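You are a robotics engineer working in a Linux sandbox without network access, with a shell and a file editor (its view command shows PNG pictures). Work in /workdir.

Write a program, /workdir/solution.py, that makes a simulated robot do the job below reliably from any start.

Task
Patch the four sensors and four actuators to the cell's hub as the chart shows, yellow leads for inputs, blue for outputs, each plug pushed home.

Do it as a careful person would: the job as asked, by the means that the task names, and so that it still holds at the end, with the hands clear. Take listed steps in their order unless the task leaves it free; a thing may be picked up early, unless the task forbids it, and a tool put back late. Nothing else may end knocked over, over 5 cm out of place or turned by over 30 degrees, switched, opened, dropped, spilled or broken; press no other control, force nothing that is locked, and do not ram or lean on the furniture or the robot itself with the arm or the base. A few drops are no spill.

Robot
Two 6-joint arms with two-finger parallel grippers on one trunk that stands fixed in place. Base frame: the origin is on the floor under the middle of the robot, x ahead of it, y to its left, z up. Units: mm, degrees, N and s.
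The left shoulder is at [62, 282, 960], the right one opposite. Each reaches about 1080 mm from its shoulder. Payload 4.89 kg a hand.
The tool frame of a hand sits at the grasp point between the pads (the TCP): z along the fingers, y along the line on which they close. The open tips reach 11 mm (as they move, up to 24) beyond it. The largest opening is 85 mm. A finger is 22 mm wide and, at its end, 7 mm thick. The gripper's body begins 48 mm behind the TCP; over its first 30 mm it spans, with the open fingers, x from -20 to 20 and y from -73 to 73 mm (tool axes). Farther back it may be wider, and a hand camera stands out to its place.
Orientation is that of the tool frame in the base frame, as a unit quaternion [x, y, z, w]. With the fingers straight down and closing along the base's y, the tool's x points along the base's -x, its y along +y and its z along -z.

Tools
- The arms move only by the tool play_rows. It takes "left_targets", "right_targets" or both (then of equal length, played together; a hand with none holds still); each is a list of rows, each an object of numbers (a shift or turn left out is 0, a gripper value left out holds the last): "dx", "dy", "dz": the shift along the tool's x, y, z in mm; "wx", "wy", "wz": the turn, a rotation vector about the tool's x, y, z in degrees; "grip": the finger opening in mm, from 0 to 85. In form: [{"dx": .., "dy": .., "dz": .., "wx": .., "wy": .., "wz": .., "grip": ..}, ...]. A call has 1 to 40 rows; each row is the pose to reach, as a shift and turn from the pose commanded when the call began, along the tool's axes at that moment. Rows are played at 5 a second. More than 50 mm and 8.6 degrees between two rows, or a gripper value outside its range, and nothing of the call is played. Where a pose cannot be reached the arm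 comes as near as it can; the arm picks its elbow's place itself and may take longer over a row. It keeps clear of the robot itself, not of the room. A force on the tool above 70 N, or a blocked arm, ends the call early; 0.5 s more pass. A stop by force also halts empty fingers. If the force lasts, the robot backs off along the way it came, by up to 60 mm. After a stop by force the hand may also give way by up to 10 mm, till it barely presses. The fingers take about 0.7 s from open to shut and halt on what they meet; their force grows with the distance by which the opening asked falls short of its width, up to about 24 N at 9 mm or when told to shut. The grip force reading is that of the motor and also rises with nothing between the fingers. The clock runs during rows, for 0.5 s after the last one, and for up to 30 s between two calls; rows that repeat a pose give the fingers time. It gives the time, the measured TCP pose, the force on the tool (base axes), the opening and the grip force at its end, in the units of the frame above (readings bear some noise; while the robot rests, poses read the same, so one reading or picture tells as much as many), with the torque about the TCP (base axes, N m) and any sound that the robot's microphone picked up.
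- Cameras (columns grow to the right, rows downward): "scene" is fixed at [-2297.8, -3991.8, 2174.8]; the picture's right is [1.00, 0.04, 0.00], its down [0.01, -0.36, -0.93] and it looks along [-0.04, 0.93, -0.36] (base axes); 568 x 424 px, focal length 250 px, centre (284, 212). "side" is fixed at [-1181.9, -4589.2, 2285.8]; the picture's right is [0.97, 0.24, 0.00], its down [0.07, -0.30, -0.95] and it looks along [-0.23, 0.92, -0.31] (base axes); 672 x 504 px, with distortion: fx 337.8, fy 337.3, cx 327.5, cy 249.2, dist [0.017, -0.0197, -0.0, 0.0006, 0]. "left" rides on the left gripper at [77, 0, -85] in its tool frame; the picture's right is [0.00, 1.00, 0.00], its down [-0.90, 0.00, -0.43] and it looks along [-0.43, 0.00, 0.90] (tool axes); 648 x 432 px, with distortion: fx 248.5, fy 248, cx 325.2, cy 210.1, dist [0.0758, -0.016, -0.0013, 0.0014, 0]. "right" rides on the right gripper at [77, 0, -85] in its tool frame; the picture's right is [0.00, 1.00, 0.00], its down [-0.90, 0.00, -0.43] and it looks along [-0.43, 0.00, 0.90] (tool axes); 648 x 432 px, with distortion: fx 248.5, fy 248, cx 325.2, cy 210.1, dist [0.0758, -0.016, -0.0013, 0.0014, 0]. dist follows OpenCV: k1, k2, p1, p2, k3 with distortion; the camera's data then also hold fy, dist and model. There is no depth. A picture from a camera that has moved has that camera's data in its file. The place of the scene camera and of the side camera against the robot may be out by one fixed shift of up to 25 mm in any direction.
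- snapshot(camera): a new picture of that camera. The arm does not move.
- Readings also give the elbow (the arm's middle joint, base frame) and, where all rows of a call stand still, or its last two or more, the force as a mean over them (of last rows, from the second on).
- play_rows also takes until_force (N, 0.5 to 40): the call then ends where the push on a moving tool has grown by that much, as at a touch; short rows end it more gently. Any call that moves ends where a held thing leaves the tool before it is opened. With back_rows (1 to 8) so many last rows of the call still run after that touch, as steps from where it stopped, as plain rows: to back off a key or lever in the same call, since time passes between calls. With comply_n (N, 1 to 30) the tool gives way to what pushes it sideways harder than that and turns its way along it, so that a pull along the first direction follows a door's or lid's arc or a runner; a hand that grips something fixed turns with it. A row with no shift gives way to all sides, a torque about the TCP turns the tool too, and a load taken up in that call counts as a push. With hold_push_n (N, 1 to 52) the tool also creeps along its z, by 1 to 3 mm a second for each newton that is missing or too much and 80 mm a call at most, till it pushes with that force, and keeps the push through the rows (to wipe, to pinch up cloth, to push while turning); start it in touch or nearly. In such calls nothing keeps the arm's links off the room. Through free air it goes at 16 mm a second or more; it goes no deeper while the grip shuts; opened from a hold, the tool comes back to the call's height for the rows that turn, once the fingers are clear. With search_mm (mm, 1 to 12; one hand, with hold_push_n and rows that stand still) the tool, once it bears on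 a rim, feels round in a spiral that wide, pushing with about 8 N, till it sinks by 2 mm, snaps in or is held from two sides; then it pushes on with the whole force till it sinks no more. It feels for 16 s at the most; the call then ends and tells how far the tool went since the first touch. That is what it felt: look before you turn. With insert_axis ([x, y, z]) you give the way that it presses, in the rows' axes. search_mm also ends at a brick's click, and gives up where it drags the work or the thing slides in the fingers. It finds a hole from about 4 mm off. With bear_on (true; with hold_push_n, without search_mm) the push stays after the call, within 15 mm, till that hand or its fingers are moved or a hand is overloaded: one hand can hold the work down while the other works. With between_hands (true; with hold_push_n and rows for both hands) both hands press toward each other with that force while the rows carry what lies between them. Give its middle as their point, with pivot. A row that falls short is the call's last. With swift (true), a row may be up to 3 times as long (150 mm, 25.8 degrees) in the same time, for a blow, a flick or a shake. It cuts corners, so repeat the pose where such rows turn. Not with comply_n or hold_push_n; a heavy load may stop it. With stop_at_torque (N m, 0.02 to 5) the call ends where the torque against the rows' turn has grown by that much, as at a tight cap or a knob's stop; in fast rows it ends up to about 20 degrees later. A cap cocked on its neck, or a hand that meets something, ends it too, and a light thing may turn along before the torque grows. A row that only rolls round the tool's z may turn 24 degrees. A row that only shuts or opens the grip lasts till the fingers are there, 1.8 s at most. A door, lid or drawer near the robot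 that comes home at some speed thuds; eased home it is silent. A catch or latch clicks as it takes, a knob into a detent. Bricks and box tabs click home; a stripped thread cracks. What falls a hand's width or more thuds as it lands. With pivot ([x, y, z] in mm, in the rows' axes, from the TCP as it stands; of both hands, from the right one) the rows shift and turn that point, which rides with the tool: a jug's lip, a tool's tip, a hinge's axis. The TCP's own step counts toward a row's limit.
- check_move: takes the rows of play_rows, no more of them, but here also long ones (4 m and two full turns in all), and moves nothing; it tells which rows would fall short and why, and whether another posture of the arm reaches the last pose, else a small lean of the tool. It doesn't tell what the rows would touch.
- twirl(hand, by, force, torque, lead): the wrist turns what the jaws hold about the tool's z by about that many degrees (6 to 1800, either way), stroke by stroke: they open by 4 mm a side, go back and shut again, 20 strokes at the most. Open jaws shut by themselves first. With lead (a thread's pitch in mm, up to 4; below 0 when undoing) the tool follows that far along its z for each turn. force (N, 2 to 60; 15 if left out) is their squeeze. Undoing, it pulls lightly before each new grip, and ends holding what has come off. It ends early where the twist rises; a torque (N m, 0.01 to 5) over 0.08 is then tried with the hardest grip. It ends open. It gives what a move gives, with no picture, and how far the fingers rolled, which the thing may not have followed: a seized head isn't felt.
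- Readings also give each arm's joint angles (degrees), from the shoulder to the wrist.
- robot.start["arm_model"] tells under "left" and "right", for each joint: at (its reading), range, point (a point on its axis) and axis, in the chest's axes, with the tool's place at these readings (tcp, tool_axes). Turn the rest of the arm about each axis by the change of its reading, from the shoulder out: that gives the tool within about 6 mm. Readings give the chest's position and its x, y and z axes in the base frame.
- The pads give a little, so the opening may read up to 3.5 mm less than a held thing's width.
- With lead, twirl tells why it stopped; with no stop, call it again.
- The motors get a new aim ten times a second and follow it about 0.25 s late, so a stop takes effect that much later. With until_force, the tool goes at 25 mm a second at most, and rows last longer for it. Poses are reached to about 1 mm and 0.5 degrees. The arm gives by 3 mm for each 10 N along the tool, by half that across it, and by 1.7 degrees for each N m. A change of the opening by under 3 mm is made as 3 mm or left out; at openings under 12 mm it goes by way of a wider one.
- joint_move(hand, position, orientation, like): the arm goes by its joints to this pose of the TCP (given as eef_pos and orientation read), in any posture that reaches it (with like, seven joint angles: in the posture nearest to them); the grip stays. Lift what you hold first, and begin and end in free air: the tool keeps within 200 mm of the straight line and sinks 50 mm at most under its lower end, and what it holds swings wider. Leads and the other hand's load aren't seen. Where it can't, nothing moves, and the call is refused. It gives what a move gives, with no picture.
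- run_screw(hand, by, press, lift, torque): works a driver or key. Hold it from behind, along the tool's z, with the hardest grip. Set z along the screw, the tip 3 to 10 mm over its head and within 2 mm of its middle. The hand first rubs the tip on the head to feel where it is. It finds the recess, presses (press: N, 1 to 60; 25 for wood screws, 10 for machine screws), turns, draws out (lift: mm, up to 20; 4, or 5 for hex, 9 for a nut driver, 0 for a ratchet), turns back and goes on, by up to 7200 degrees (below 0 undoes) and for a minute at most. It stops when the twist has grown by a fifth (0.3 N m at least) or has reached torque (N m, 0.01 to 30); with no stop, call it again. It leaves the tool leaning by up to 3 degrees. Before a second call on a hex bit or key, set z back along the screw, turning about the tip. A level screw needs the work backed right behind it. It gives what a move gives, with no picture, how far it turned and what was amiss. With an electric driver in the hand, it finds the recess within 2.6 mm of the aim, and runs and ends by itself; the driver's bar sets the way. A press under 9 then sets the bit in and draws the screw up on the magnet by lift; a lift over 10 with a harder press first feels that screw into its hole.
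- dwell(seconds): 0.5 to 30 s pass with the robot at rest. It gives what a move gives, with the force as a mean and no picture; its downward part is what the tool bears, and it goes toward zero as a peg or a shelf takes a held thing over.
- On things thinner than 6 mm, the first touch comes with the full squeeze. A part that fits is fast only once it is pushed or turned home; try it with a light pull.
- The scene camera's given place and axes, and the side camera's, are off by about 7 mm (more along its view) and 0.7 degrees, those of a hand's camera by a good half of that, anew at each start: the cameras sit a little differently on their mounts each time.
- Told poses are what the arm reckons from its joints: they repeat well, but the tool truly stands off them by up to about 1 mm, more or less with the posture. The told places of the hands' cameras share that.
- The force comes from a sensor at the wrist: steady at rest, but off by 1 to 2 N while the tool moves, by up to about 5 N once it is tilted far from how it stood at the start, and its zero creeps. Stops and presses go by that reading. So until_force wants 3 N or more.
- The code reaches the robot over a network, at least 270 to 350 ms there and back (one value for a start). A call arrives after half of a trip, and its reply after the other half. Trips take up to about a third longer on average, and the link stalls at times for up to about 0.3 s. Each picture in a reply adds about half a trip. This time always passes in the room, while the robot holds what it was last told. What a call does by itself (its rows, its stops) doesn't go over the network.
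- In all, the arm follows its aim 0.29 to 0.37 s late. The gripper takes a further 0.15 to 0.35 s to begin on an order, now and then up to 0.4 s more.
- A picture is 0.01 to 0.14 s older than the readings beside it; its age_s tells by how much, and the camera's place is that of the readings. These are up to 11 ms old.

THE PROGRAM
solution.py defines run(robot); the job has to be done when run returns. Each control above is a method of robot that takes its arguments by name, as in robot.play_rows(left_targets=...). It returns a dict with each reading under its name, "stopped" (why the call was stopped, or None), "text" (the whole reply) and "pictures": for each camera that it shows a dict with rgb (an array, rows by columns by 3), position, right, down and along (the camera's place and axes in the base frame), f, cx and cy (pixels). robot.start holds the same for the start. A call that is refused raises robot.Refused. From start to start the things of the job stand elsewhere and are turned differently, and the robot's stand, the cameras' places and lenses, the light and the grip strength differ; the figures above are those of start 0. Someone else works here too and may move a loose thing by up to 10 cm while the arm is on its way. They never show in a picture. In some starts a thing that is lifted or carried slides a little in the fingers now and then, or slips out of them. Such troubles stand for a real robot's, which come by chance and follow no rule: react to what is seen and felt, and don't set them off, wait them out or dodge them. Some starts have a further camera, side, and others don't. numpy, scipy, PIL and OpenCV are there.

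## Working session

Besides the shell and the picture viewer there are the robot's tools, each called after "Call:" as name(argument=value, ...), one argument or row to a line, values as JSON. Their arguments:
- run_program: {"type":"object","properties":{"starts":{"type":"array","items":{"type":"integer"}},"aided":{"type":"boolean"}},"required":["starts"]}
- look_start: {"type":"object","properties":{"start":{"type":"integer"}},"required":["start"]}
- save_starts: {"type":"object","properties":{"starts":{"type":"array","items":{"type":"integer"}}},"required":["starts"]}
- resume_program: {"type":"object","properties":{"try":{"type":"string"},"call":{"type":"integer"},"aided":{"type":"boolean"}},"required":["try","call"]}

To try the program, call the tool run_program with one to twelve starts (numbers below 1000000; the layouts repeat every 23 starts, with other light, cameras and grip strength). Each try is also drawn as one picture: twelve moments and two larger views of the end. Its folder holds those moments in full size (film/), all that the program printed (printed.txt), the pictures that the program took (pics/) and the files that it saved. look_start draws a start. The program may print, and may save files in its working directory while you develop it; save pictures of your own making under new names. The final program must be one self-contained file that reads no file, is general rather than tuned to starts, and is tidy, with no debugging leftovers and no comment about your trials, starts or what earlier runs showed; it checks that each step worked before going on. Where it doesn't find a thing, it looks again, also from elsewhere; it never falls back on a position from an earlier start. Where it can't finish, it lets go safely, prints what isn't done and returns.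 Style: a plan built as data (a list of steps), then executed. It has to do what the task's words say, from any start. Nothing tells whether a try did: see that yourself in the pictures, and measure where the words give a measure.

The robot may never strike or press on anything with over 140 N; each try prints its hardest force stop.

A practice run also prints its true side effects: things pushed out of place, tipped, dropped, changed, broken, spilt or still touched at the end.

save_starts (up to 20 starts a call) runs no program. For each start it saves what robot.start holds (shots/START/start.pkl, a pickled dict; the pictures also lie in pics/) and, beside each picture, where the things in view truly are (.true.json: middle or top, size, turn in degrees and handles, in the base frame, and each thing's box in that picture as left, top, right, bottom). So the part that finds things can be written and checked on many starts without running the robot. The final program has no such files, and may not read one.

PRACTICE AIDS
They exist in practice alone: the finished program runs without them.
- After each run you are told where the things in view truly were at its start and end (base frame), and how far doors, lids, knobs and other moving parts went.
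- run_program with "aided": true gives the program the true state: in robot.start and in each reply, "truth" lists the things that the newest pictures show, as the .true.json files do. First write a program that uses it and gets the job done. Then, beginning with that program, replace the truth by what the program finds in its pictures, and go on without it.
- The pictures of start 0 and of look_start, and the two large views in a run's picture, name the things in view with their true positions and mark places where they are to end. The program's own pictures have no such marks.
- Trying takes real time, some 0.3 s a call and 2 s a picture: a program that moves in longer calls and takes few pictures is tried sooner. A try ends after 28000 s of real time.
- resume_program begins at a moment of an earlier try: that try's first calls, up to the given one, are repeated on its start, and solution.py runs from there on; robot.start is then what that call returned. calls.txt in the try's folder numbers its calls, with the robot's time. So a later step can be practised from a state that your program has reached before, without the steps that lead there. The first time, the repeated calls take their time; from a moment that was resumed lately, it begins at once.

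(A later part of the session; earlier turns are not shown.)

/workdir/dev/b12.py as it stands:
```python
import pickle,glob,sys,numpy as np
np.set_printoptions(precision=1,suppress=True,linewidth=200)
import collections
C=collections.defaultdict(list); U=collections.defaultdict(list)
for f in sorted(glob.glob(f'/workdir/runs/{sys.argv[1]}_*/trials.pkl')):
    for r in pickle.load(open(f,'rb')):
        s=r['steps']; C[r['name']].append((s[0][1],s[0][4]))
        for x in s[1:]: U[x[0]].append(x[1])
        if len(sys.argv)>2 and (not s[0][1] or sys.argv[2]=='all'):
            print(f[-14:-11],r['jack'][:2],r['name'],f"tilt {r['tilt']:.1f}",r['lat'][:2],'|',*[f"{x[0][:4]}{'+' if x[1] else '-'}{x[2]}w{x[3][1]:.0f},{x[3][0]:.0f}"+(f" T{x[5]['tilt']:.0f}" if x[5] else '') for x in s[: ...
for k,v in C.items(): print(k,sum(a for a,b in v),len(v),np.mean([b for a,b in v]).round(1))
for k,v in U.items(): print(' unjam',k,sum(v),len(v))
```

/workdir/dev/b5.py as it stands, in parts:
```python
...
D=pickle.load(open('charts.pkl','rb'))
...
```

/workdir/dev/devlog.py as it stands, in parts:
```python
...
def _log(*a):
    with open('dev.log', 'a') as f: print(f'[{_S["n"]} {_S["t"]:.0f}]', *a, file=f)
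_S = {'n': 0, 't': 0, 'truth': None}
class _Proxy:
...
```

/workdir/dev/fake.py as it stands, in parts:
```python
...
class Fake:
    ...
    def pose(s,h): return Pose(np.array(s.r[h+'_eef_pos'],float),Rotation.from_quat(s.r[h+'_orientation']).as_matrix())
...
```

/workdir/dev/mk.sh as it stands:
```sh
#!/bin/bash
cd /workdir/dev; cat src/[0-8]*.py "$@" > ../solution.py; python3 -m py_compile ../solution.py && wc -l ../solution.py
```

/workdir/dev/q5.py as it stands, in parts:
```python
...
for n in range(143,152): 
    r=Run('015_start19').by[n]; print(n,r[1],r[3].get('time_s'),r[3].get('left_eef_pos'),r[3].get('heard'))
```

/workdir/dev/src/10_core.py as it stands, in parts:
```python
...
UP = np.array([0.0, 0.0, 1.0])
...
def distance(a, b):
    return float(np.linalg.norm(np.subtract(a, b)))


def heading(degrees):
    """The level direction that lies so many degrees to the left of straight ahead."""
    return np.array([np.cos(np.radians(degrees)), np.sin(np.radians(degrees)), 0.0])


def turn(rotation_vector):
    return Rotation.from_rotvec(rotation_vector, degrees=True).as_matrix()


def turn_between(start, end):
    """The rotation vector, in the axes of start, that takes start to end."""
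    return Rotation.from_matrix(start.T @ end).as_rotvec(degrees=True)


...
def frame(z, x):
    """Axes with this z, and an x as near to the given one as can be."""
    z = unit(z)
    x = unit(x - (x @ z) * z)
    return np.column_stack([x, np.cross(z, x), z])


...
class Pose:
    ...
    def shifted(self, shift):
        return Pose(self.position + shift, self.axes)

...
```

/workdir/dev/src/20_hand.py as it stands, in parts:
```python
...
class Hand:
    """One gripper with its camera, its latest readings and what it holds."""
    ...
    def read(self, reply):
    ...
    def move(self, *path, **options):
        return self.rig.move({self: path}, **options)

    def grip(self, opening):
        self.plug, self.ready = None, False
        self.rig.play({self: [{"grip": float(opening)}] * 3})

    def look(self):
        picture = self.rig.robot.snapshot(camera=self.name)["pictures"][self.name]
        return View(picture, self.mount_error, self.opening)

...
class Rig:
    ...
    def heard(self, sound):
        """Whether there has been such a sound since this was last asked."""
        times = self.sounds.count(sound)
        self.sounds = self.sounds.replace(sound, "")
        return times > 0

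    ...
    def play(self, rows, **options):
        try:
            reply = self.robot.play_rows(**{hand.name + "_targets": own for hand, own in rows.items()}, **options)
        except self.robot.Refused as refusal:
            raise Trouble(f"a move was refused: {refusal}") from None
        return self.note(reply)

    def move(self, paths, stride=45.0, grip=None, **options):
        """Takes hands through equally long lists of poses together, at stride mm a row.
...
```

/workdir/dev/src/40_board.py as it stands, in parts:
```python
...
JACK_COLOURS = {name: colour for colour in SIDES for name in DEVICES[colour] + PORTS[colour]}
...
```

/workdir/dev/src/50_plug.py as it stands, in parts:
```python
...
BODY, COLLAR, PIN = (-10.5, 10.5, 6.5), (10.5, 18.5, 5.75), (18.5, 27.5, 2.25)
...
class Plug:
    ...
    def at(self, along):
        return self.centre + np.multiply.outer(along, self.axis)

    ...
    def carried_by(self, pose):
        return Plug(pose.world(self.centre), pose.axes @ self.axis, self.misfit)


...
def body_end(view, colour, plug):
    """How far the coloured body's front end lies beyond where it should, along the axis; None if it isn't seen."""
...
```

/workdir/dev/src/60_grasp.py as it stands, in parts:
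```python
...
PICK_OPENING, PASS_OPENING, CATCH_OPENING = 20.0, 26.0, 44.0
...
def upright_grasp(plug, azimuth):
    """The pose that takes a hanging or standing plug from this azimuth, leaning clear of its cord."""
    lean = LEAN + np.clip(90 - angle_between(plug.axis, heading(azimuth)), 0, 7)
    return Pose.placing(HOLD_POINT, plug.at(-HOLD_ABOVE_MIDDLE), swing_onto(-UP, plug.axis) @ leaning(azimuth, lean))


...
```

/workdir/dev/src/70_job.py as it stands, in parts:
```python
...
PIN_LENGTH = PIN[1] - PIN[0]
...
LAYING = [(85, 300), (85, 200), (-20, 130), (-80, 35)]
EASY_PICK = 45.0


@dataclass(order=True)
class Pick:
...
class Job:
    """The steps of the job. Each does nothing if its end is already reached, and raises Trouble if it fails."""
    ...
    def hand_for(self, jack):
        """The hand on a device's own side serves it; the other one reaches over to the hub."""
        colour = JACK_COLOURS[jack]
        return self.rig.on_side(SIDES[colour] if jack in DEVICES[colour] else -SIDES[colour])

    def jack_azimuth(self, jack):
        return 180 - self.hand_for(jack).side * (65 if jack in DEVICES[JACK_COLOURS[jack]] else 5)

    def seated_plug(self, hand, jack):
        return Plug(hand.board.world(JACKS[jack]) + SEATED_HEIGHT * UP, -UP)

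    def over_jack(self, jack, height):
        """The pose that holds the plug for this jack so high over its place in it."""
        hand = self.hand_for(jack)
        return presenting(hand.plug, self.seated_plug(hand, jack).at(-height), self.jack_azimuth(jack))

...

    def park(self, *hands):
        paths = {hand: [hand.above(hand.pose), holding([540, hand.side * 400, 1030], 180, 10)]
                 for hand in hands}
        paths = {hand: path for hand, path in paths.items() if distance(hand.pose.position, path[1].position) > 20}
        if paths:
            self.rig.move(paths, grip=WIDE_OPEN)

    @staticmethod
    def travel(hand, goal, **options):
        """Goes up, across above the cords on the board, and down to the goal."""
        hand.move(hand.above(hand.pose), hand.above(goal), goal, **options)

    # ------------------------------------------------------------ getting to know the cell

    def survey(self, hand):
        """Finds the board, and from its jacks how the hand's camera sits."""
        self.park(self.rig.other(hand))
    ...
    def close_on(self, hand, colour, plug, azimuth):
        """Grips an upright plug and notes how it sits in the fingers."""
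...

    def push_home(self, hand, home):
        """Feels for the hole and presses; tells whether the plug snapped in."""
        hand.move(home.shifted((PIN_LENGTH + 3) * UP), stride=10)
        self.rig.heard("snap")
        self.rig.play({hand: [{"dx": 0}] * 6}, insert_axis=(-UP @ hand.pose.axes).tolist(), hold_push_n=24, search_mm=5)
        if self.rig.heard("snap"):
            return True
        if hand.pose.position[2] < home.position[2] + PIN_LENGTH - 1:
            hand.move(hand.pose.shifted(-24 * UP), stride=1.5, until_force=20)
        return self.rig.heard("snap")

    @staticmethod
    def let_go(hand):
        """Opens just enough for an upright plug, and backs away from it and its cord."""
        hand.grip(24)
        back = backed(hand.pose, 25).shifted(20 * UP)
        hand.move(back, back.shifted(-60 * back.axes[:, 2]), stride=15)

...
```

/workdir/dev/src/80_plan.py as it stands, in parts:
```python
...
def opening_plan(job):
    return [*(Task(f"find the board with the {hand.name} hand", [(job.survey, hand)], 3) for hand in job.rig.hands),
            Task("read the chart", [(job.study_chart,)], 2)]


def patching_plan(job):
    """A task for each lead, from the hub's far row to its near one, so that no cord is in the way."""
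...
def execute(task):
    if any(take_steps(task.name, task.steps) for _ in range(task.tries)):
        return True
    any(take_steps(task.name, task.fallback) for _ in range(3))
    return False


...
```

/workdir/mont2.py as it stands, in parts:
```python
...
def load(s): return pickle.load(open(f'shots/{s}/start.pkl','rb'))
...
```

```bash
cd /workdir/dev; for n in 100 106 110; do tail -n 5 ../runs/019_start$n/dev.log | cut -c1-330; tail -n 2 ../runs/019_start$n/calls.txt | cut -c1-300; echo; done; python3 b12.py 019 all | grep -E "hold|comply1" | cut -c1-120
```

```text
[115 225]     play_rows ['insert_axis', 'hold_push_n', 'comply_n'] None heard: snap ('right', [895.1, 29.3, 804.7], [1.6, 0.0, 24.3], 12.8)
[117 229] close_on (right,yellow,P[906.7  29.9 797.4][  -3.   -0. -100.]m0.00,185)
[120 232]    body_end 0.50
[121 235]     play_rows [] None heard: pop ('right', [895.1, 27.7, 821.9], [1.4, -0.8, -1.5], 12.8)
[124 241]     play_rows ['insert_axis', 'hold_push_n'] None  ('right', [896.4, 29.6, 813.6], [-3.3, -3.9, 24.7], 12.8)
124 240.9 s play_rows
125 242.1 s play_rows

[199 394]    body_end -0.50
[201 404]     play_rows ['insert_axis', 'hold_push_n', 'search_mm'] stopped in row 6 (right hand): it sank and bears again, or is held from two sides the right tool went since the first touch: [-0.1, 0.1, -5.5] ('right', [892.5, -21.0, 802.7], [0.7, -0.5, 0.8], 12.8)
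[202 408]     play_rows ['insert_axis', 'hold_push_n', 'comply_n'] None  ('right', [891.7, -21.2, 802.2], [0.8, 0.0, 24.1], 12.8)
[203 411]     play_rows ['until_force'] stopped in row 11 (right hand): the force on the tool changed by as much as was asked; the commanded pose now lies on the row's line, as far along as the tool got  ('right', [891.3, -21.2, 802.1], [-1.7, -0.9, 2.1], 12.8)
[204 414]     play_rows ['insert_axis', 'hold_push_n', 'pivot'] None  ('right', [891.4, -21.1, 801.9], [-6.1, -3.6, 21.6], 12.8)
204 414.3 s play_rows
205 415.7 s play_rows

[176 350]     play_rows [] None head pan, tilt: [-5.5, 43.5] | heard: pop ('right', [897.2, -70.8, 824.5], [0.5, 0.3, -0.2], 12.9)
[179 358]     play_rows ['insert_axis', 'hold_push_n', 'search_mm'] stopped in row 6 (right hand): it sank and bears again, or is held from two sides the right tool went since the first touch: [-1.9, -0.6, -0.8] | head pan, tilt: [-5.5, 43.5] ('right', [891.8, -71.9, 809.8], [-0.9, -0.2, 3.4], 12.9)
[180 362]     play_rows ['insert_axis', 'hold_push_n', 'pivot'] None head pan, tilt: [-5.5, 43.5] ('right', [891.8, -71.8, 807.1], [-5.0, -1.4, 20.2], 12.9)
[181 365]     play_rows ['until_force'] stopped in row 12 (right hand): the force on the tool changed by as much as was asked; the commanded pose now lies on the row's line, as far along as the tool got head pan, tilt: [-5.5, 43.5] ('right', [892.1, -71.8, 805.6], [-0.8, 0.8, 1.9], 12.9)
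[182 368]     play_rows ['insert_axis', 'hold_push_n', 'comply_n'] None head pan, tilt: [-5.5, 43.5] ('right', [891.0, -72.1, 805.1], [-2.1, -0.3, 23.9], 12.9)
182 368.2 s play_rows
183 369.6 s play_rows

100 IN comply1 tilt -1.8 [-0.3 -1.1] | comp+[ 0.7 -0.4 -0.3]w-2,0 T0
102 IN comply1 tilt -3.4 [ 0.3 -0.2] | comp+[ 0.8  0.6 -0.8]w-2,0 T0
102 IN hold tilt -1.4 [ 1.  -1.7] | hold+[ 0.2  0.4 -0.5]w-1,0 T0
102 IN comply1 tilt 4.1 [ 0.1 -0.1] | comp+[ 1.1  0.1 -1.3]w-2,1 T2
102 IN hold tilt -2.0 [-0.3  0.4] | hold+[-0.3  0.6 -1. ]w-1,-0 T1
102 IN comply1 tilt 3.8 [-0.5  2. ] | comp+[ 0.6  0.8 -1.5]w-2,-0 T4
102 IN hold tilt -4.0 [1.  0.5] | hold+[ 0.8  0.5 -0.9]w-1,-0 T3
102 IN comply1 tilt -0.0 [0.1 1. ] | comp+[ 1.   0.7 -0.6]w-2,-0 T0
102 IN hold tilt 4.9 [0.4 0.3] | hold+[ 1.   0.6 -1. ]w-1,0 T4
102 IN comply1 tilt -0.7 [0.5 0.1] | comp+[ 0.4  0.4 -0.9]w-1,0 T0
102 IN hold tilt -1.0 [0.3 0.8] | hold+[ 0.1  0.6 -0.7]w-1,0 T0
102 IN comply1 tilt 1.3 [ 0.9 -0.2] | comp+[ 0.9  0.2 -1.6]w-2,0 T2
102 IN hold tilt -0.3 [ 0.3 -1.3] | hold+[ 0.3  0.5 -0.6]w-1,0 T2
102 DO comply1 tilt 1.8 [1.7 0.5] | comp+[ 1.   0.8 -0.8]w-2,-0 T1
102 DO hold tilt 4.7 [-0.9  1.3] | hold+[ 0.4  0.4 -1.2]w-1,-0 T2
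102 DO comply1 tilt 0.3 [-0.3 -0. ] | comp+[ 0.8  0.1 -2. ]w-3,0 T3
102 DO hold tilt -2.0 [-0.2 -0.2] | hold+[-0.2  0.3 -1.3]w-0,0 T1
102 DO comply1 tilt 0.8 [ 0.9 -1. ] | comp+[ 0.7  0.3 -1.2]w-1,0 T1
102 DO hold tilt -0.4 [-0.8  1. ] | hold+[ 0.2  0.4 -0.9]w-1,-0 T0
102 DO comply1 tilt -0.3 [ 0.4 -1. ] | comp+[ 0.6  0.3 -1.6]w-2,0 T3
102 DO hold tilt 0.4 [0.7 0.4] | hold+[ 0.3  0.3 -0.6]w-1,0 T2
102 DO comply1 tilt 2.4 [ 1.4 -0.2] | comp+[ 1.3  0.4 -1.2]w-2,0 T5
102 DO hold tilt 2.2 [ 0.7 -0.8] | hold+[ 0.4  0.1 -1.2]w-1,-0 T5
102 DO comply1 tilt 1.5 [0.7 0.3] | comp+[ 0.6  0.7 -1.3]w-1,-0 T1
102 DO hold tilt -0.9 [ 0.8 -0.4] | hold+[ 0.2  0.1 -0.7]w-1,0 T1
106 IN comply1 tilt 1.6 [1.  0.7] | comp+[ 1.3  0.1 -0.7]w-2,0 T4
106 IN hold tilt -2.7 [-0.1  0.6] | hold+[-0.1  0.1 -0.8]w-1,-0 T1
106 IN comply1 tilt 1.1 [ 1.4 -0.2] | comp+[ 0.7 -0.  -0.6]w-2,-0 T4
106 IN hold tilt -1.9 [-0.7 -0.1] | hold+[-0.   0.  -0.5]w-1,0 T0
110 IN comply1 tilt -8.6 [-0.9  0.6] | comp+[ 0.4  0.  -0.1]w-3,-0 T4
110 IN hold tilt 0.1 [-0.1 -0.7] | hold+[ 0.4 -0.1  0. ]w-1,0 T2
110 IN comply1 tilt -2.4 [ 1.4 -0.3] | comp+[ 0.4 -0.3 -0.9]w-2,0 T2
110 IN hold tilt 0.6 [ 1.  -0.7] | hold+[ 0.8 -0.4 -0.9]w-1,0 T3
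comply1 17 17 4.8
hold 16 16 4.8
```

```bash
cd /workdir/dev; grep -rn "^12[2-5] " ../runs/019_start100/calls.txt; ls ../runs/019_start100; tail -c 600 ../runs/019_start100/printed.txt; python3 - <<'E'
import pickle,numpy as np
np.set_printoptions(precision=1,suppress=True,linewidth=200)
print(open('/workdir/runs/019_start102/dev.log').read().count('\n'))
E
grep -nE "70|force on" ../runs/019_start102/dev.log | grep -v until_force | grep -E "above|over|70 N" | cut -c1-300; grep -B3 -A3 -m1 "comply_n" ../runs/019_start102/dev.log | cut -c1-250
```

```text
122:122 236.2 s play_rows
123:123 237.6 s play_rows
124:124 240.9 s play_rows
125:125 242.1 s play_rows
calls.txt
dev.log
film
film.png
pics
printed.txt
solution.py
trials.pkl
~~~~~~^^^^^^^^^^^^^^^^^^^^^^^^^^^^^^^^^^^^
  File "solution.py", line 232, in move
    return self.rig.move({self: path}, **options)
           ~~~~~~~~~~~~~^^^^^^^^^^^^^^^^^^^^^^^^^
  File "solution.py", line 301, in move
    raise Trouble("a move fell short")
<run_path>.Trouble: a move fell short

291
77:[178 344]     play_rows ['insert_axis', 'hold_push_n', 'search_mm'] stopped in row 6 (right hand): the force on the tool passed its limit at 70 N (the readings are from after the stop) the right tool went since the first touch: [-0.5, -0.3, -8.7] | heard: snap | stops so far: 1, the hardest at 70
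80:[184 353]     play_rows [] None heard: pop | stops so far: 1, the hardest at 70 N ('right', [894.9, -20.8, 834.8], [-0.1, 0.7, -1.0], 12.9)
81:[187 374]     play_rows ['insert_axis', 'hold_push_n', 'search_mm'] None the right tool went since the first touch: [-1.7, -0.7, -2.6] | stops so far: 1, the hardest at 70 N ('right', [892.9, -22.0, 813.7], [8.4, 1.3, 7.9], 12.9)
82:[188 378]     play_rows ['insert_axis', 'hold_push_n', 'pivot'] None heard: snap | stops so far: 1, the hardest at 70 N ('right', [892.3, -21.5, 809.4], [5.4, -0.3, 19.0], 12.9)
85:[194 388]     play_rows [] None heard: pop | stops so far: 1, the hardest at 70 N ('right', [895.6, -20.4, 828.7], [0.1, 1.2, -0.5], 12.9)
90:[204 407]     play_rows [] None heard: pop | stops so far: 1, the hardest at 70 N ('right', [897.1, -21.1, 835.1], [-0.1, 0.6, -0.9], 12.9)
91:[207 413]     play_rows ['insert_axis', 'hold_push_n', 'comply_n'] None heard: snap | stops so far: 1, the hardest at 70 N ('right', [894.8, -21.9, 808.3], [-0.1, -0.3, 23.0], 12.9)
94:[213 424]     play_rows [] None heard: pop | stops so far: 1, the hardest at 70 N ('right', [892.5, -21.2, 825.2], [0.1, 0.8, -0.2], 12.9)
95:[216 429]     play_rows ['insert_axis', 'hold_push_n'] None heard: snap | stops so far: 1, the hardest at 70 N ('right', [893.3, -21.7, 803.9], [-1.3, 0.0, 24.9], 12.9)
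98:[222 440]     play_rows [] None heard: pop | stops so far: 1, the hardest at 70 N ('right', [896.2, -20.7, 825.0], [0.6, 1.8, -0.7], 12.9)
99:[225 452]     play_rows ['insert_axis', 'hold_push_n', 'search_mm'] stopped in row 6 (right hand): it sank and bears again, or is held from two sides the right tool went since the first touch: [-1.1, -0.8, -7.6] | heard: snap | stops so far: 1, the hardest at 70 N ('right', [894.9, -22.2, 803.9],
102:[231 461]     play_rows [] None heard: pop | stops so far: 1, the hardest at 70 N ('right', [895.6, -20.1, 834.6], [0.1, 1.1, -0.8], 12.9)
103:[234 482]     play_rows ['insert_axis', 'hold_push_n', 'search_mm'] None the right tool went since the first touch: [-0.2, -0.3, -2.8] | stops so far: 1, the hardest at 70 N ('right', [894.9, -21.4, 814.1], [-7.1, 0.9, 9.3], 12.9)
104:[235 485]     play_rows ['insert_axis', 'hold_push_n', 'pivot'] None heard: snap | stops so far: 1, the hardest at 70 N ('right', [896.6, -21.3, 809.0], [-4.3, 0.4, 19.9], 12.9)
107:[241 495]     play_rows [] None heard: pop | stops so far: 1, the hardest at 70 N ('right', [895.1, -21.2, 827.5], [-0.3, 1.1, -0.9], 12.9)
111:[250 511]     play_rows [] None heard: pop | stops so far: 1, the hardest at 70 N ('right', [895.4, -20.9, 835.3], [0.4, 0.7, -0.4], 12.9)
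112:[253 517]     play_rows ['insert_axis', 'hold_push_n', 'comply_n'] None heard: snap | stops so far: 1, the hardest at 70 N ('right', [895.2, -21.7, 809.7], [-1.4, 1.2, 23.9], 12.9)
115:[259 527]     play_rows [] None heard: pop | stops so far: 1, the hardest at 70 N ('right', [896.0, -21.5, 825.5], [0.0, 0.9, -0.7], 12.9)
116:[262 533]     play_rows ['insert_axis', 'hold_push_n'] None heard: snap | stops so far: 1, the hardest at 70 N ('right', [893.4, -21.8, 803.4], [-7.4, -2.7, 24.7], 12.9)
119:[268 544]     play_rows [] None heard: pop | stops so far: 1, the hardest at 70 N ('right', [895.2, -21.3, 825.4], [0.4, 1.0, -0.5], 12.9)
120:[271 550]     play_rows ['insert_axis', 'hold_push_n', 'search_mm'] stopped in row 6 (right hand): it sank and bears again, or is held from two sides the right tool went since the first touch: [0.0, -0.2, -7.7] | heard: snap | stops so far: 1, the hardest at 70 N ('right', [895.1, -21.4, 804.1],
123:[277 560]     play_rows [] None heard: pop | stops so far: 1, the hardest at 70 N ('right', [894.1, -21.3, 833.9], [0.3, 0.5, -0.2], 12.9)
124:[280 566]     play_rows ['insert_axis', 'hold_push_n', 'search_mm'] stopped in row 6 (right hand): it sank and bears again, or is held from two sides the right tool went since the first touch: [-0.6, -0.1, -9.5] | heard: snap | stops so far: 1, the hardest at 70 N ('right', [894.7, -21.0, 809.1]
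127:[286 575]     play_rows [] None heard: pop | stops so far: 1, the hardest at 70 N ('right', [895.2, -20.7, 834.6], [0.1, 0.9, -0.2], 12.9)
131:[295 592]     play_rows [] None heard: pop | stops so far: 1, the hardest at 70 N ('right', [894.3, -20.6, 829.1], [-0.1, 1.0, -0.3], 12.9)
132:[298 598]     play_rows ['insert_axis', 'hold_push_n', 'comply_n'] None heard: snap | stops so far: 1, the hardest at 70 N ('right', [894.3, -21.5, 803.8], [-1.0, -0.8, 25.0], 12.9)
135:[304 608]     play_rows [] None heard: pop | stops so far: 1, the hardest at 70 N ('right', [895.1, -20.5, 825.1], [0.7, 0.4, -0.4], 12.9)
136:[307 614]     play_rows ['insert_axis', 'hold_push_n'] None heard: snap | stops so far: 1, the hardest at 70 N ('right', [894.8, -21.7, 804.1], [-4.5, -1.6, 23.6], 12.9)
139:[313 624]     play_rows [] None heard: pop | stops so far: 1, the hardest at 70 N ('right', [894.4, -20.1, 824.6], [0.0, 0.8, -0.1], 12.9)
140:[316 631]     play_rows ['insert_axis', 'hold_push_n', 'search_mm'] stopped in row 6 (right hand): it sank and bears again, or is held from two sides the right tool went since the first touch: [-0.9, -0.1, -7.5] | heard: snap | stops so far: 1, the hardest at 70 N ('right', [894.7, -21.5, 804.0]
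143:[322 641]     play_rows [] None heard: pop | stops so far: 1, the hardest at 70 N ('right', [895.6, -20.6, 834.2], [0.4, 0.8, -0.2], 12.9)
144:[325 661]     play_rows ['insert_axis', 'hold_push_n', 'search_mm'] None the right tool went since the first touch: [-0.3, -0.2, -3.1] | stops so far: 1, the hardest at 70 N ('right', [895.5, -21.0, 814.5], [3.6, -4.0, 6.7], 12.9)
145:[326 664]     play_rows ['insert_axis', 'hold_push_n', 'comply_n'] None heard: snap | stops so far: 1, the hardest at 70 N ('right', [895.5, -21.8, 809.7], [-0.7, -0.4, 23.9], 12.9)
148:[332 675]     play_rows [] None heard: pop | stops so far: 1, the hardest at 70 N ('right', [895.3, -21.2, 825.0], [0.3, 1.1, -0.2], 12.9)
152:[341 692]     play_rows [] None heard: pop | stops so far: 1, the hardest at 70 N ('right', [895.4, -20.9, 829.0], [-0.6, 1.0, -0.8], 12.9)
153:[344 698]     play_rows ['insert_axis', 'hold_push_n', 'comply_n'] None heard: snap | stops so far: 1, the hardest at 70 N ('right', [894.6, -21.3, 803.9], [-1.3, -0.7, 22.2], 12.9)
156:[350 708]     play_rows [] None heard: pop | stops so far: 1, the hardest at 70 N ('right', [894.2, -21.6, 825.8], [0.0, 0.6, -0.3], 12.9)
157:[353 714]     play_rows ['insert_axis', 'hold_push_n'] None heard: snap | stops so far: 1, the hardest at 70 N ('right', [894.4, -21.6, 804.0], [-3.4, -5.6, 22.9], 12.9)
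160:[363 738]     play_rows [] None heard: pop | stops so far: 1, the hardest at 70 N ('left', [789.4, 76.1, 832.2], [-1.0, -0.9, -2.1], 12.9)
161:[366 745]     play_rows ['insert_axis', 'hold_push_n', 'search_mm'] stopped in row 6 (left hand): it sank and bears again, or is held from two sides the left tool went since the first touch: [-0.4, 1.2, -6.9] | heard: snap | stops so far: 1, the hardest at 70 N ('left', [790.3, 74.2, 808.0], [-0
164:[372 754]     play_rows [] None heard: pop | stops so far: 1, the hardest at 70 N ('left', [790.3, 75.0, 833.2], [-1.1, -0.4, -2.3], 12.9)
165:[375 762]     play_rows ['insert_axis', 'hold_push_n', 'search_mm'] stopped in row 6 (left hand): it sank and bears again, or is held from two sides the left tool went since the first touch: [-0.7, 1.1, -7.1] | heard: snap | stops so far: 1, the hardest at 70 N ('left', [789.9, 74.1, 808.1], [-1
168:[381 771]     play_rows [] None heard: pop | stops so far: 1, the hardest at 70 N ('left', [790.2, 73.5, 833.4], [-1.1, -1.2, -2.5], 12.9)
172:[390 786]     play_rows [] None heard: pop | stops so far: 1, the hardest at 70 N ('left', [790.5, 72.9, 834.5], [-1.7, -1.0, -2.1], 12.9)
173:[393 792]     play_rows ['insert_axis', 'hold_push_n', 'comply_n'] None heard: snap | stops so far: 1, the hardest at 70 N ('left', [789.2, 74.4, 808.3], [0.1, -0.5, 23.2], 12.9)
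176:[399 802]     play_rows [] None heard: pop | stops so far: 1, the hardest at 70 N ('left', [790.2, 71.8, 826.0], [-0.9, -0.4, -2.5], 12.9)
177:[402 808]     play_rows ['insert_axis', 'hold_push_n'] None heard: snap | stops so far: 1, the hardest at 70 N ('left', [789.6, 74.4, 803.2], [-7.2, 2.3, 23.4], 12.9)
180:[408 818]     play_rows [] None heard: pop | stops so far: 1, the hardest at 70 N ('left', [790.6, 72.3, 827.0], [-1.6, -0.2, -2.1], 12.9)
181:[411 830]     play_rows ['insert_axis', 'hold_push_n', 'search_mm'] stopped in row 6 (left hand): it sank and bears again, or is held from two sides the left tool went since the first touch: [-1.2, -0.3, -2.5] | stops so far: 1, the hardest at 70 N ('left', [788.5, 73.5, 807.0], [-0.5, -0.7, 0.4
182:[412 833]     play_rows ['insert_axis', 'hold_push_n', 'pivot'] None heard: snap | stops so far: 1, the hardest at 70 N ('left', [789.1, 72.8, 803.4], [-3.7, -2.7, 19.8], 12.9)
185:[418 844]     play_rows [] None heard: pop | stops so far: 1, the hardest at 70 N ('left', [790.8, 74.9, 828.7], [-0.5, -0.5, -1.7], 12.9)
186:[421 864]     play_rows ['insert_axis', 'hold_push_n', 'search_mm'] None the left tool went since the first touch: [-0.3, 1.0, -2.5] | stops so far: 1, the hardest at 70 N ('left', [788.8, 76.7, 806.5], [1.7, -2.2, 5.1], 12.9)
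188:[423 870]     play_rows ['insert_axis', 'hold_push_n', 'comply_n'] None stops so far: 1, the hardest at 70 N ('left', [788.5, 77.5, 805.9], [-2.2, 0.9, 23.5], 12.9)
189:[424 874]     play_rows ['insert_axis', 'hold_push_n', 'pivot'] None heard: snap | stops so far: 1, the hardest at 70 N ('left', [788.4, 76.9, 803.1], [2.4, -2.8, 19.3], 12.9)
192:[430 884]     play_rows [] None heard: pop | stops so far: 1, the hardest at 70 N ('left', [790.3, 71.0, 828.6], [-1.0, -0.4, -2.4], 12.9)
195:[435 896]     play_rows ['insert_axis', 'hold_push_n', 'pivot'] None heard: snap | stops so far: 1, the hardest at 70 N ('left', [790.2, 73.3, 803.3], [-7.7, -2.2, 17.9], 12.9)
198:[441 906]     play_rows [] None heard: pop | stops so far: 1, the hardest at 70 N ('left', [790.6, 75.2, 830.0], [-1.0, -0.4, -2.0], 12.9)
199:[444 912]     play_rows ['insert_axis', 'hold_push_n', 'comply_n'] None heard: snap | stops so far: 1, the hardest at 70 N ('left', [789.4, 75.6, 803.5], [-1.0, -0.3, 22.6], 12.9)
202:[450 922]     play_rows [] None heard: pop | stops so far: 1, the hardest at 70 N ('left', [789.1, 73.5, 826.0], [-1.2, -0.4, -2.1], 12.9)
203:[453 928]     play_rows ['insert_axis', 'hold_push_n'] None heard: snap | stops so far: 1, the hardest at 70 N ('left', [790.4, 72.9, 803.7], [-8.8, -1.6, 23.4], 12.9)
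206:[459 938]     play_rows [] None heard: pop | stops so far: 1, the hardest at 70 N ('left', [790.5, 75.9, 827.0], [-1.2, -0.5, -2.3], 12.9)
207:[462 944]     play_rows ['insert_axis', 'hold_push_n', 'search_mm'] stopped in row 6 (left hand): it sank and bears again, or is held from two sides the left tool went since the first touch: [0.8, 0.4, -8.8] | heard: snap | stops so far: 1, the hardest at 70 N ('left', [789.4, 74.5, 803.4], [-1.
210:[468 954]     play_rows [] None heard: pop | stops so far: 1, the hardest at 70 N ('left', [790.1, 74.0, 832.7], [-1.0, -0.2, -2.1], 12.9)
211:[471 961]     play_rows ['insert_axis', 'hold_push_n', 'search_mm'] stopped in row 6 (left hand): it sank and bears again, or is held from two sides the left tool went since the first touch: [-0.5, 0.8, -7.4] | heard: snap | stops so far: 1, the hardest at 70 N ('left', [789.4, 74.5, 807.8], [-1
214:[477 970]     play_rows [] None heard: pop | stops so far: 1, the hardest at 70 N ('left', [790.0, 74.8, 833.2], [-1.0, -0.8, -2.4], 12.9)
218:[486 986]     play_rows [] None heard: pop | stops so far: 1, the hardest at 70 N ('left', [790.6, 72.2, 834.5], [-0.8, 0.0, -2.3], 12.9)
219:[489 992]     play_rows ['insert_axis', 'hold_push_n', 'comply_n'] None heard: snap | stops so far: 1, the hardest at 70 N ('left', [790.4, 73.0, 809.3], [-0.7, -0.5, 23.2], 12.9)
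222:[495 1002]     play_rows [] None heard: pop | stops so far: 1, the hardest at 70 N ('left', [789.2, 74.8, 826.9], [-0.5, -1.2, -2.2], 12.9)
223:[498 1008]     play_rows ['insert_axis', 'hold_push_n'] None heard: snap | stops so far: 1, the hardest at 70 N ('left', [789.7, 74.2, 803.8], [-7.0, -0.2, 23.6], 12.9)
226:[504 1019]     play_rows [] None heard: pop | stops so far: 1, the hardest at 70 N ('left', [790.4, 72.9, 825.9], [-1.5, -0.4, -2.6], 12.9)
227:[507 1026]     play_rows ['insert_axis', 'hold_push_n', 'search_mm'] stopped in row 6 (left hand): it sank and bears again, or is held from two sides the left tool went since the first touch: [-0.7, 1.1, -7.7] | heard: snap | stops so far: 1, the hardest at 70 N ('left', [790.3, 73.3, 803.8], [-
230:[513 1036]     play_rows [] None heard: pop | stops so far: 1, the hardest at 70 N ('left', [791.8, 72.7, 833.2], [-0.6, -0.5, -2.0], 12.9)
231:[516 1056]     play_rows ['insert_axis', 'hold_push_n', 'search_mm'] None the left tool went since the first touch: [-3.0, 1.2, -3.3] | stops so far: 1, the hardest at 70 N ('left', [787.2, 75.3, 812.1], [3.2, -2.2, 4.6], 12.9)
233:[518 1062]     play_rows ['insert_axis', 'hold_push_n', 'pivot'] None heard: snap | stops so far: 1, the hardest at 70 N ('left', [787.2, 75.1, 807.9], [1.7, -3.0, 16.3], 12.9)
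236:[524 1072]     play_rows [] None heard: pop | stops so far: 1, the hardest at 70 N ('left', [789.6, 74.1, 831.0], [-0.9, -0.6, -2.2], 12.9)
240:[533 1089]     play_rows [] None heard: pop | stops so far: 1, the hardest at 70 N ('left', [791.2, 73.8, 834.1], [-0.5, -0.6, -1.9], 12.9)
241:[536 1095]     play_rows ['insert_axis', 'hold_push_n', 'comply_n'] None heard: snap | stops so far: 1, the hardest at 70 N ('left', [790.0, 73.9, 808.4], [-0.2, -0.2, 24.6], 12.9)
244:[542 1105]     play_rows [] None heard: pop | stops so far: 1, the hardest at 70 N ('left', [790.0, 73.0, 825.9], [-0.7, -0.2, -1.8], 12.9)
245:[545 1111]     play_rows ['insert_axis', 'hold_push_n'] None heard: snap | stops so far: 1, the hardest at 70 N ('left', [790.1, 73.6, 803.7], [-4.8, -3.0, 22.3], 12.9)
248:[551 1121]     play_rows [] None heard: pop | stops so far: 1, the hardest at 70 N ('left', [791.0, 73.2, 827.1], [-1.7, -0.3, -2.0], 12.9)
249:[554 1128]     play_rows ['insert_axis', 'hold_push_n', 'search_mm'] stopped in row 6 (left hand): it sank and bears again, or is held from two sides the left tool went since the first touch: [-0.5, 1.2, -8.0] | heard: snap | stops so far: 1, the hardest at 70 N ('left', [789.5, 74.6, 803.5], [-
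252:[560 1137]     play_rows [] None heard: pop | stops so far: 1, the hardest at 70 N ('left', [791.5, 73.1, 834.2], [-1.1, -0.6, -2.1], 12.9)
253:[563 1157]     play_rows ['insert_axis', 'hold_push_n', 'search_mm'] stopped in row 6 (left hand): it sank and bears again, or is held from two sides the left tool went since the first touch: [-0.6, 1.8, -3.1] | stops so far: 1, the hardest at 70 N ('left', [789.0, 76.1, 812.0], [-0.7, -0.8, 0.1
255:[565 1163]     play_rows ['insert_axis', 'hold_push_n', 'pivot'] None heard: snap | stops so far: 1, the hardest at 70 N ('left', [789.6, 75.6, 807.4], [-3.6, -3.3, 17.4], 12.9)
258:[571 1173]     play_rows [] None heard: pop | stops so far: 1, the hardest at 70 N ('left', [790.9, 72.2, 830.7], [-1.4, -0.6, -1.7], 12.9)
261:[576 1186]     play_rows ['insert_axis', 'hold_push_n', 'comply_n'] None stops so far: 1, the hardest at 70 N ('left', [789.4, 75.4, 808.7], [-0.4, 0.6, 23.8], 12.9)
262:[577 1189]     play_rows ['insert_axis', 'hold_push_n', 'pivot'] None heard: snap | stops so far: 1, the hardest at 70 N ('left', [789.7, 74.1, 804.2], [1.8, -2.9, 20.2], 12.9)
265:[583 1199]     play_rows [] None heard: pop | stops so far: 1, the hardest at 70 N ('left', [789.5, 74.8, 828.5], [-1.5, -0.8, -2.3], 12.9)
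266:[586 1205]     play_rows ['insert_axis', 'hold_push_n', 'comply_n'] None heard: snap | stops so far: 1, the hardest at 70 N ('left', [788.4, 77.1, 803.3], [-2.6, 0.2, 21.7], 12.9)
269:[592 1215]     play_rows [] None heard: pop | stops so far: 1, the hardest at 70 N ('left', [789.4, 70.6, 827.3], [-1.3, -0.9, -1.9], 12.9)
270:[595 1221]     play_rows ['insert_axis', 'hold_push_n'] None heard: snap | stops so far: 1, the hardest at 70 N ('left', [790.6, 73.0, 803.6], [-9.5, -0.9, 24.7], 12.9)
273:[601 1231]     play_rows [] None heard: pop | stops so far: 1, the hardest at 70 N ('left', [791.3, 74.5, 827.2], [-1.0, -0.8, -2.0], 12.9)
274:[604 1253]     play_rows ['insert_axis', 'hold_push_n', 'search_mm'] None the left tool went since the first touch: [-0.6, -1.2, -1.8] | stops so far: 1, the hardest at 70 N ('left', [788.6, 74.7, 808.1], [8.0, -1.9, 5.3], 12.9)
278:[611 1266]     play_rows [] None heard: pop | stops so far: 1, the hardest at 70 N ('left', [789.6, 74.9, 833.1], [-1.4, -0.9, -2.0], 12.9)
279:[614 1273]     play_rows ['insert_axis', 'hold_push_n', 'search_mm'] stopped in row 6 (left hand): it sank and bears again, or is held from two sides the left tool went since the first touch: [-0.4, 0.5, -7.2] | heard: snap | stops so far: 1, the hardest at 70 N ('left', [790.0, 73.8, 807.2], [-
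282:[620 1283]     play_rows [] None heard: pop | stops so far: 1, the hardest at 70 N ('left', [791.2, 72.5, 833.5], [-1.0, -0.8, -2.1], 12.9)
286:[629 1299]     play_rows [] None heard: pop | stops so far: 1, the hardest at 70 N ('left', [791.1, 72.5, 833.8], [-1.7, -0.6, -2.1], 12.9)
287:[632 1305]     play_rows ['insert_axis', 'hold_push_n', 'comply_n'] None heard: snap | stops so far: 1, the hardest at 70 N ('left', [789.5, 73.9, 808.0], [-2.1, -0.9, 24.4], 12.9)
290:[638 1315]     play_rows [] None heard: pop | stops so far: 1, the hardest at 70 N ('left', [789.2, 73.9, 825.7], [-1.0, -0.6, -2.1], 12.9)
291:[641 1321]     play_rows ['insert_axis', 'hold_push_n'] None heard: snap | stops so far: 1, the hardest at 70 N ('left', [790.0, 74.3, 803.6], [-8.3, -3.0, 24.4], 12.9)
[108 219] close_on (right,yellow,P[905.  -20.2 797.5][   6.    1. -100.]m0.00,185)
[111 222]    body_end 0.00
[112 225]     play_rows [] None heard: pop ('right', [893.8, -20.5, 828.6], [0.2, 1.5, -1.2], 12.9)
[115 231]     play_rows ['insert_axis', 'hold_push_n', 'comply_n'] None heard: snap ('right', [894.6, -21.7, 803.8], [0.7, 2.3, 23.4], 12.9)
[117 235] close_on (right,yellow,P[905.5 -20.1 797.5][   2.    0. -100.]m0.00,185)
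[120 238]    body_end 0.25
[121 241]     play_rows [] None heard: pop ('right', [894.4, -21.7, 824.5], [-0.5, 1.1, -1.2], 12.9)
```

```bash
cd /workdir/dev; python3 - <<'E'
p='src/20_hand.py'; s=open(p).read()
old="    def grip(self, opening):"
new='''    def press(self, force, rocking=(0,) * 12, **options):
        """Pushes straight down with this force, while turning about the tool's y by the given angles."""
        self.rig.play({self: [{"wy": float(angle)} for angle in rocking]},
                      hold_push_n=force, insert_axis=(-UP @ self.pose.axes).tolist(), **options)

    def grip(self, opening):'''
open(p,'w').write(s.replace(old,new))
p='src/70_job.py'; s=open(p).read()
a=s.index("    def push_home("); b=s.index("    @staticmethod\n    def let_go(")
new='''    def push_home(self, hand, home):
        """Presses the plug in; feels for the hole or rocks the plug if need be. Tells whether it snapped in."""
        hand.move(home.shifted((PIN_LENGTH + 3) * UP), stride=10)
        self.rig.heard("snap")
        hand.press(PUSH, comply_n=1)
        snapped = self.rig.heard("snap")
        if not snapped and hand.pose.position[2] > home.position[2] + PIN_LENGTH - 3:
            hand.press(1, comply_n=1)
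            hand.press(PUSH, search_mm=5)
            snapped = self.rig.heard("snap")
        if not snapped and hand.pose.position[2] < home.position[2] + PIN_LENGTH - 3:
            hand.press(PUSH, ROCKING, pivot=hand.plug.at(COLLAR[1] + PIN_LENGTH / 2).tolist())
            snapped = self.rig.heard("snap")
        hand.press(1, comply_n=1)
        return snapped

'''
s=s[:a]+new+s[b:]
s=s.replace("EASY_PICK = 45.0\n","EASY_PICK = 45.0\nPUSH = 24.0\nROCKING = (-1.5, -3, -4.5, -6, -6, -4, -2, 0, 2, 4, 4, 2, 0)\n")
open(p,'w').write(s)
E
cat > x1.py <<'E'

NTRIAL = 44
def _experiment(robot):
    job = Job(robot); rng = np.random.default_rng(int(robot.start['left_eef_pos'][0] * 10))
    all(map(execute, opening_plan(job)))
    plan = patching_plan(job); execute(plan[0])
    jacks = plan[0].steps[0][1]; out = []
    def tru(hand):
        t = [t for t in _S['truth'] or [] if 'plug' in t['name'] and distance(t['centre'], hand.pose.position) < 45]
        return t[0] if t else None
    cur = {}
    op = Hand.press
    def press(hand, force, *a, **k):
        op(hand, force, *a, **k)
        what = 'ease' if force == 1 else 'sear' if 'search_mm' in k else 'rock' if a else 'push'
        cur['rec']['steps'].append((what, 'snap' in hand.rig.sounds, (hand.pose.position - cur['home'].position) @ frame(UP, heading(az)), turn_between(cur['home'].axes, hand.pose.axes), _S['t'] - t0, tru(hand), hand.force))
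    Hand.press = press
    for jack in jacks:
        hand, colour = job.hand_for(jack), JACK_COLOURS[jack]
        plug, az = job.seated_plug(hand, jack), job.jack_azimuth(jack)
        grasp = upright_grasp(plug, az)
        job.travel(hand, grasp.shifted(-60 * grasp.axes[:, 2]), grip=PASS_OPENING)
        for k in range(NTRIAL // 2):
            tilt = rng.normal() * 3; lat = np.r_[rng.normal(size=2) * 1.3, 0]
            ax = turn(tilt * grasp.axes[:, 1]) @ plug.axis
            believed = Plug(plug.at(14) - 14 * ax, ax)
            job.close_on(hand, colour, believed, az)
            hand.move(hand.pose.shifted(25 * UP), stride=4); t0 = _S['t']
            cur['rec'] = rec = dict(jack=jack, name='new', tilt=tilt, lat=lat @ frame(UP, heading(az)), steps=[])
            for again in range(5):
                hand.move(job.over_jack(jack, 30), stride=20)
                sl = body_end(hand.look(), colour, hand.plug.carried_by(hand.pose)); hand.plug = Plug(hand.plug.at(sl or 0), hand.plug.axis)
                cur['home'] = job.over_jack(jack, 0)
                ok = job.push_home(hand, cur['home'].shifted(lat * (again < 3)))
                if ok: break
            rec['n'] = again; out.append(rec); _pk.dump(out, open('trials.pkl', 'wb'))
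            if not ok: return print('stuck', k)
            z = hand.pose.position.copy(); hand.grip(24); rec['drop'] = hand.pose.position - z
            hand.move(grasp, stride=10)
        job.let_go(hand); job.park(hand)
def run(robot):
    try: _experiment(_Proxy(robot))
    except Exception: print(_tb.format_exc()[-100:]); _log(_tb.format_exc())
E
cat > b12.py <<'E'
import pickle,glob,sys,numpy as np,collections
np.set_printoptions(precision=1,suppress=True,linewidth=200)
C=collections.Counter();D=[];F=[]
for f in sorted(glob.glob(f'/workdir/runs/{sys.argv[1]}_*/trials.pkl')):
    for r in pickle.load(open(f,'rb')):
        s=r['steps']; key=' '.join(x[0]+('+' if x[1] else '') for x in s); C[key]+=1
        if 'drop' in r: D.append(r['drop']); F.append(s[-1][6])
        if r['n']>0: print(f[-14:-11],r['jack'][:2],f"tilt {r['tilt']:.1f}",r['lat'][:2],'|',*[f"{x[0][:4]}{'+' if x[1] else '-'}{x[2]}w{x[3][1]:.0f}"+(f"T{x[5]['tilt']:.0f}" if x[5] else '') for x in s[:9] if x[0]!='ease'])
for k,v in C.most_common(): print(v,k)
print(np.percentile(D,[0,50,100],axis=0),np.percentile(F,[0,50,100],axis=0))
E
./mk.sh devlog.py x1.py
```

```text
1546 ../solution.py
```

Call:
run_program(
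  starts=[100,102,110],
  aided=true,
)

```text
start 100: the program ran to its end; ended at 467 s after 203 calls; force stops 0; side effects: io yellow b is still touched; picture: runs/020_start100/film.png
truly, at the start (base frame, mm): yellow lead middle [856.0, 213.0, 743.0]; yellow plug middle [702.0, 236.0, 746.0], turned -99.0 degrees; yellow plug middle [1011.0, 188.0, 746.0], turned -104.0 degrees; yellow lead middle [793.0, 259.0, 743.0]; yellow plug middle [636.0, 263.0, 746.0], turned -91.0 degrees; yellow plug middle [950.0, 257.0, 746.0], turned -91.0 degrees; yellow lead middle [811.0, 357.0, 745.0]; yellow plug middle [664.0, 409.0, 746.0], turned -107.0 degrees; yellow plug middle [959.0, 305.0, 746.0], turned -110.0 degrees; yellow lead middle [827.0, 385.0, 743.0]; yellow plug middle [675.0, 349.0, 746.0], turned -82.0 degrees; yellow plug middle [977.0, 428.0, 746.0], turned -77.0 degrees; blue lead middle [812.0, -209.0, 743.0]; blue plug middle [655.0, -210.0, 746.0], turned -90.0 degrees; blue plug middle [969.0, -209.0, 746.0], turned -90.0 degrees; blue lead middle [812.0, -286.0, 744.0]
truly, at the end (base frame, mm): yellow lead middle [856.0, 214.0, 743.0]; yellow plug middle [1011.0, 189.0, 747.0], turned -102.0 degrees; yellow lead middle [888.0, 91.0, 810.0]; yellow plug middle [794.0, 114.0, 791.0], turned 171.0 degrees; yellow plug middle [912.0, 22.0, 790.0], turned 130.0 degrees; yellow plug middle [959.0, 305.0, 746.0], turned -110.0 degrees; blue lead middle [812.0, -209.0, 743.0]; blue plug middle [655.0, -210.0, 746.0], turned -90.0 degrees; blue plug middle [969.0, -209.0, 746.0], turned -90.0 degrees; blue lead middle [812.0, -286.0, 744.0]; blue plug middle [660.0, -247.0, 746.0], turned -111.0 degrees; blue lead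 middle [879.0, -254.0, 743.0]; blue plug middle [733.0, -308.0, 746.0], turned -65.0 degrees; blue plug middle [1033.0, -231.0, 746.0], turned -88.0 degrees; blue lead middle [928.0, -333.0, 743.0]; blue plug middle [771.0, -330.0, 746.0], turned -91.0 degrees
truly, parts that move: brown spares box lid flap turns from 90 (shut) to 0 (open) degrees: 0 at the start, 0 to 0 on the way, 0 at the end; brown spares box right lid wing turns from 90 (shut) to 0 (open) degrees: 0 at the start, 0 to 0 on the way, 0 at the end; brown spares box lid turns from 90 (shut) to 0 (open) degrees: 0 at the start, 0 to 0 on the way, 0 at the end; brown spares box left lid wing turns from 90 (shut) to 0 (open) degrees: 0 at the start, 0 to 0 on the way, 0 at the end
stuck 7

start 102: the program ran to its end; ended at 418 s after 181 calls; force stops 0; side effects: io yellow b is still touched; picture: runs/020_start102/film.png
truly, at the start (base frame, mm): yellow lead middle [874.0, 189.0, 743.0]; yellow plug middle [717.0, 189.0, 746.0], turned -90.0 degrees; yellow plug middle [1030.0, 191.0, 746.0], turned -90.0 degrees; yellow lead middle [784.0, 216.0, 743.0]; yellow plug middle [627.0, 226.0, 746.0], turned -93.0 degrees; yellow plug middle [940.0, 209.0, 746.0], turned -93.0 degrees; yellow lead middle [849.0, 260.0, 743.0]; yellow plug middle [693.0, 275.0, 746.0], turned -95.0 degrees; yellow plug middle [1005.0, 247.0, 746.0], turned -95.0 degrees; yellow lead middle [818.0, 319.0, 743.0]; yellow plug middle [664.0, 348.0, 746.0], turned -100.0 degrees; yellow plug middle [972.0, 293.0, 746.0], turned -100.0 degrees; blue lead middle [812.0, -257.0, 743.0]; blue plug middle [655.0, -246.0, 746.0], turned -94.0 degrees; blue plug middle [968.0, -270.0, 746.0],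 turned -94.0 degrees; blue lead middle [884.0, -320.0, 744.0]
truly, at the end (base frame, mm): yellow lead middle [874.0, 189.0, 743.0]; yellow plug middle [1030.0, 191.0, 746.0], turned -90.0 degrees; yellow lead middle [884.0, 48.0, 807.0]; yellow plug middle [794.0, 64.0, 791.0], turned 167.0 degrees; yellow plug middle [904.0, -17.0, 790.0], turned 129.0 degrees; yellow lead middle [849.0, 260.0, 743.0]; yellow plug middle [1005.0, 247.0, 746.0], turned -95.0 degrees; yellow plug middle [972.0, 293.0, 746.0], turned -100.0 degrees; blue lead middle [812.0, -257.0, 743.0]; blue plug middle [655.0, -246.0, 746.0], turned -94.0 degrees; blue lead middle [884.0, -320.0, 744.0]; blue plug middle [727.0, -322.0, 747.0], turned -90.0 degrees; blue plug middle [1040.0, -319.0, 746.0], turned -90.0 degrees; blue lead middle [789.0, -319.0, 743.0]; blue plug middle [633.0, -307.0, 746.0], turned -94.0 degrees; blue lead middle [881.0, -379.0, 743.0]
truly, parts that move: brown spares box lid turns from 90 (shut) to 0 (open) degrees: 0 at the start, 0 to 0 on the way, 0 at the end; brown spares box lid flap turns from 90 (shut) to 0 (open) degrees: 0 at the start, 0 to 0 on the way, 0 at the end; brown spares box left lid wing turns from 90 (shut) to 0 (open) degrees: 0 at the start, 0 to 0 on the way, 0 at the end; brown spares box right lid wing turns from 90 (shut) to 0 (open) degrees: 0 at the start, 0 to 0 on the way, 0 at the end
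stuck 5

start 110: the program ran to its end; ended at 1118 s after 592 calls; force stops 0; side effects: none; picture: runs/020_start110/film.png
truly, at the start (base frame, mm): yellow lead middle [789.0, 146.0, 744.0]; yellow plug middle [633.0, 147.0, 746.0], turned -91.0 degrees; yellow plug middle [946.0, 147.0, 747.0], turned -92.0 degrees; yellow lead middle [858.0, 145.0, 743.0]; yellow plug middle [705.0, 177.0, 746.0], turned -99.0 degrees; yellow plug middle [1011.0, 114.0, 746.0], turned -100.0 degrees; yellow lead middle [794.0, 214.0, 743.0]; yellow plug middle [637.0, 203.0, 746.0], turned -86.0 degrees; yellow plug middle [950.0, 227.0, 746.0], turned -86.0 degrees; yellow lead middle [912.0, 266.0, 743.0]; yellow plug middle [758.0, 293.0, 746.0], turned -100.0 degrees; yellow plug middle [1067.0, 241.0, 746.0], turned -100.0 degrees; blue lead middle [817.0, -303.0, 743.0]; blue plug middle [660.0, -308.0, 746.0], turned -89.0 degrees; blue plug middle [974.0, -300.0, 746.0], turned -89.0 degrees; blue lead middle [796.0, -359.0, 743.0]
truly, at the end (base frame, mm): yellow lead middle [789.0, 149.0, 745.0]; yellow plug middle [632.0, 148.0, 747.0], turned -88.0 degrees; yellow plug middle [946.0, 148.0, 747.0], turned -92.0 degrees; yellow lead middle [857.0, 144.0, 743.0]; yellow plug middle [703.0, 172.0, 747.0], turned -100.0 degrees; yellow plug middle [1011.0, 112.0, 747.0], turned -101.0 degrees; yellow lead middle [880.0, -4.0, 835.0]; yellow plug middle [794.0, 14.0, 791.0], turned 173.0 degrees; yellow plug middle [906.0, -71.0, 791.0], turned 153.0 degrees; yellow lead middle [912.0, 266.0, 743.0]; yellow plug middle [758.0, 293.0, 746.0], turned -100.0 degrees; yellow plug middle [1067.0, 241.0, 746.0], turned -100.0 degrees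; blue lead middle [817.0, -303.0, 743.0]; blue plug middle [660.0, -308.0, 746.0], turned -89.0 degrees; blue plug middle [974.0, -300.0, 746.0], turned -89.0 degrees; blue lead middle [796.0, -359.0, 743.0]
```

```bash
cd /workdir/dev; python3 b12.py 020 | cut -c1-260
```

```text
100 IN tilt -4.9 [ 1.5 -2.4] | push-[ 0.9 -1.3  8.6]w-3T11 sear-[-2.5 -2.5  5.1]w-3T13 rock-[-3.8 -2.8  2.8]w-4T18 push-[-2.8 -2.3  6.5]w-2T37 sear-[-11.5  -0.1   1.4]w-0T50 rock-[-12.4  -0.2   0. ]w-1T54
102 IN tilt -5.1 [-3.8 -0.5] | push-[-4.2 -0.3  9. ]w-2T9 sear-[-3.2  3.1  5.3]w-2T14 rock-[-5.3  2.9  3.1]w-3T21 push-[-7.1  0.5  6.3]w-4T26 sear-[-11.8  -1.1   5.1]w-3T40 rock-[-14.3  -0.7  -1. ]w-4T59
44 push+ ease
8 push ease sear+ ease
3 push rock+ ease
2 push ease sear rock ease push ease sear rock ease push ease sear ease push ease sear ease push ease sear ease
1 push ease sear rock+ ease
[[-1.1 -0.3 -1.4]
 [ 0.   0.   0. ]
 [ 0.3  0.9  1.1]] [[-1.7 -2.8 -1.1]
 [ 0.4  0.2  0.9]
 [ 4.8  2.   3.3]]
```

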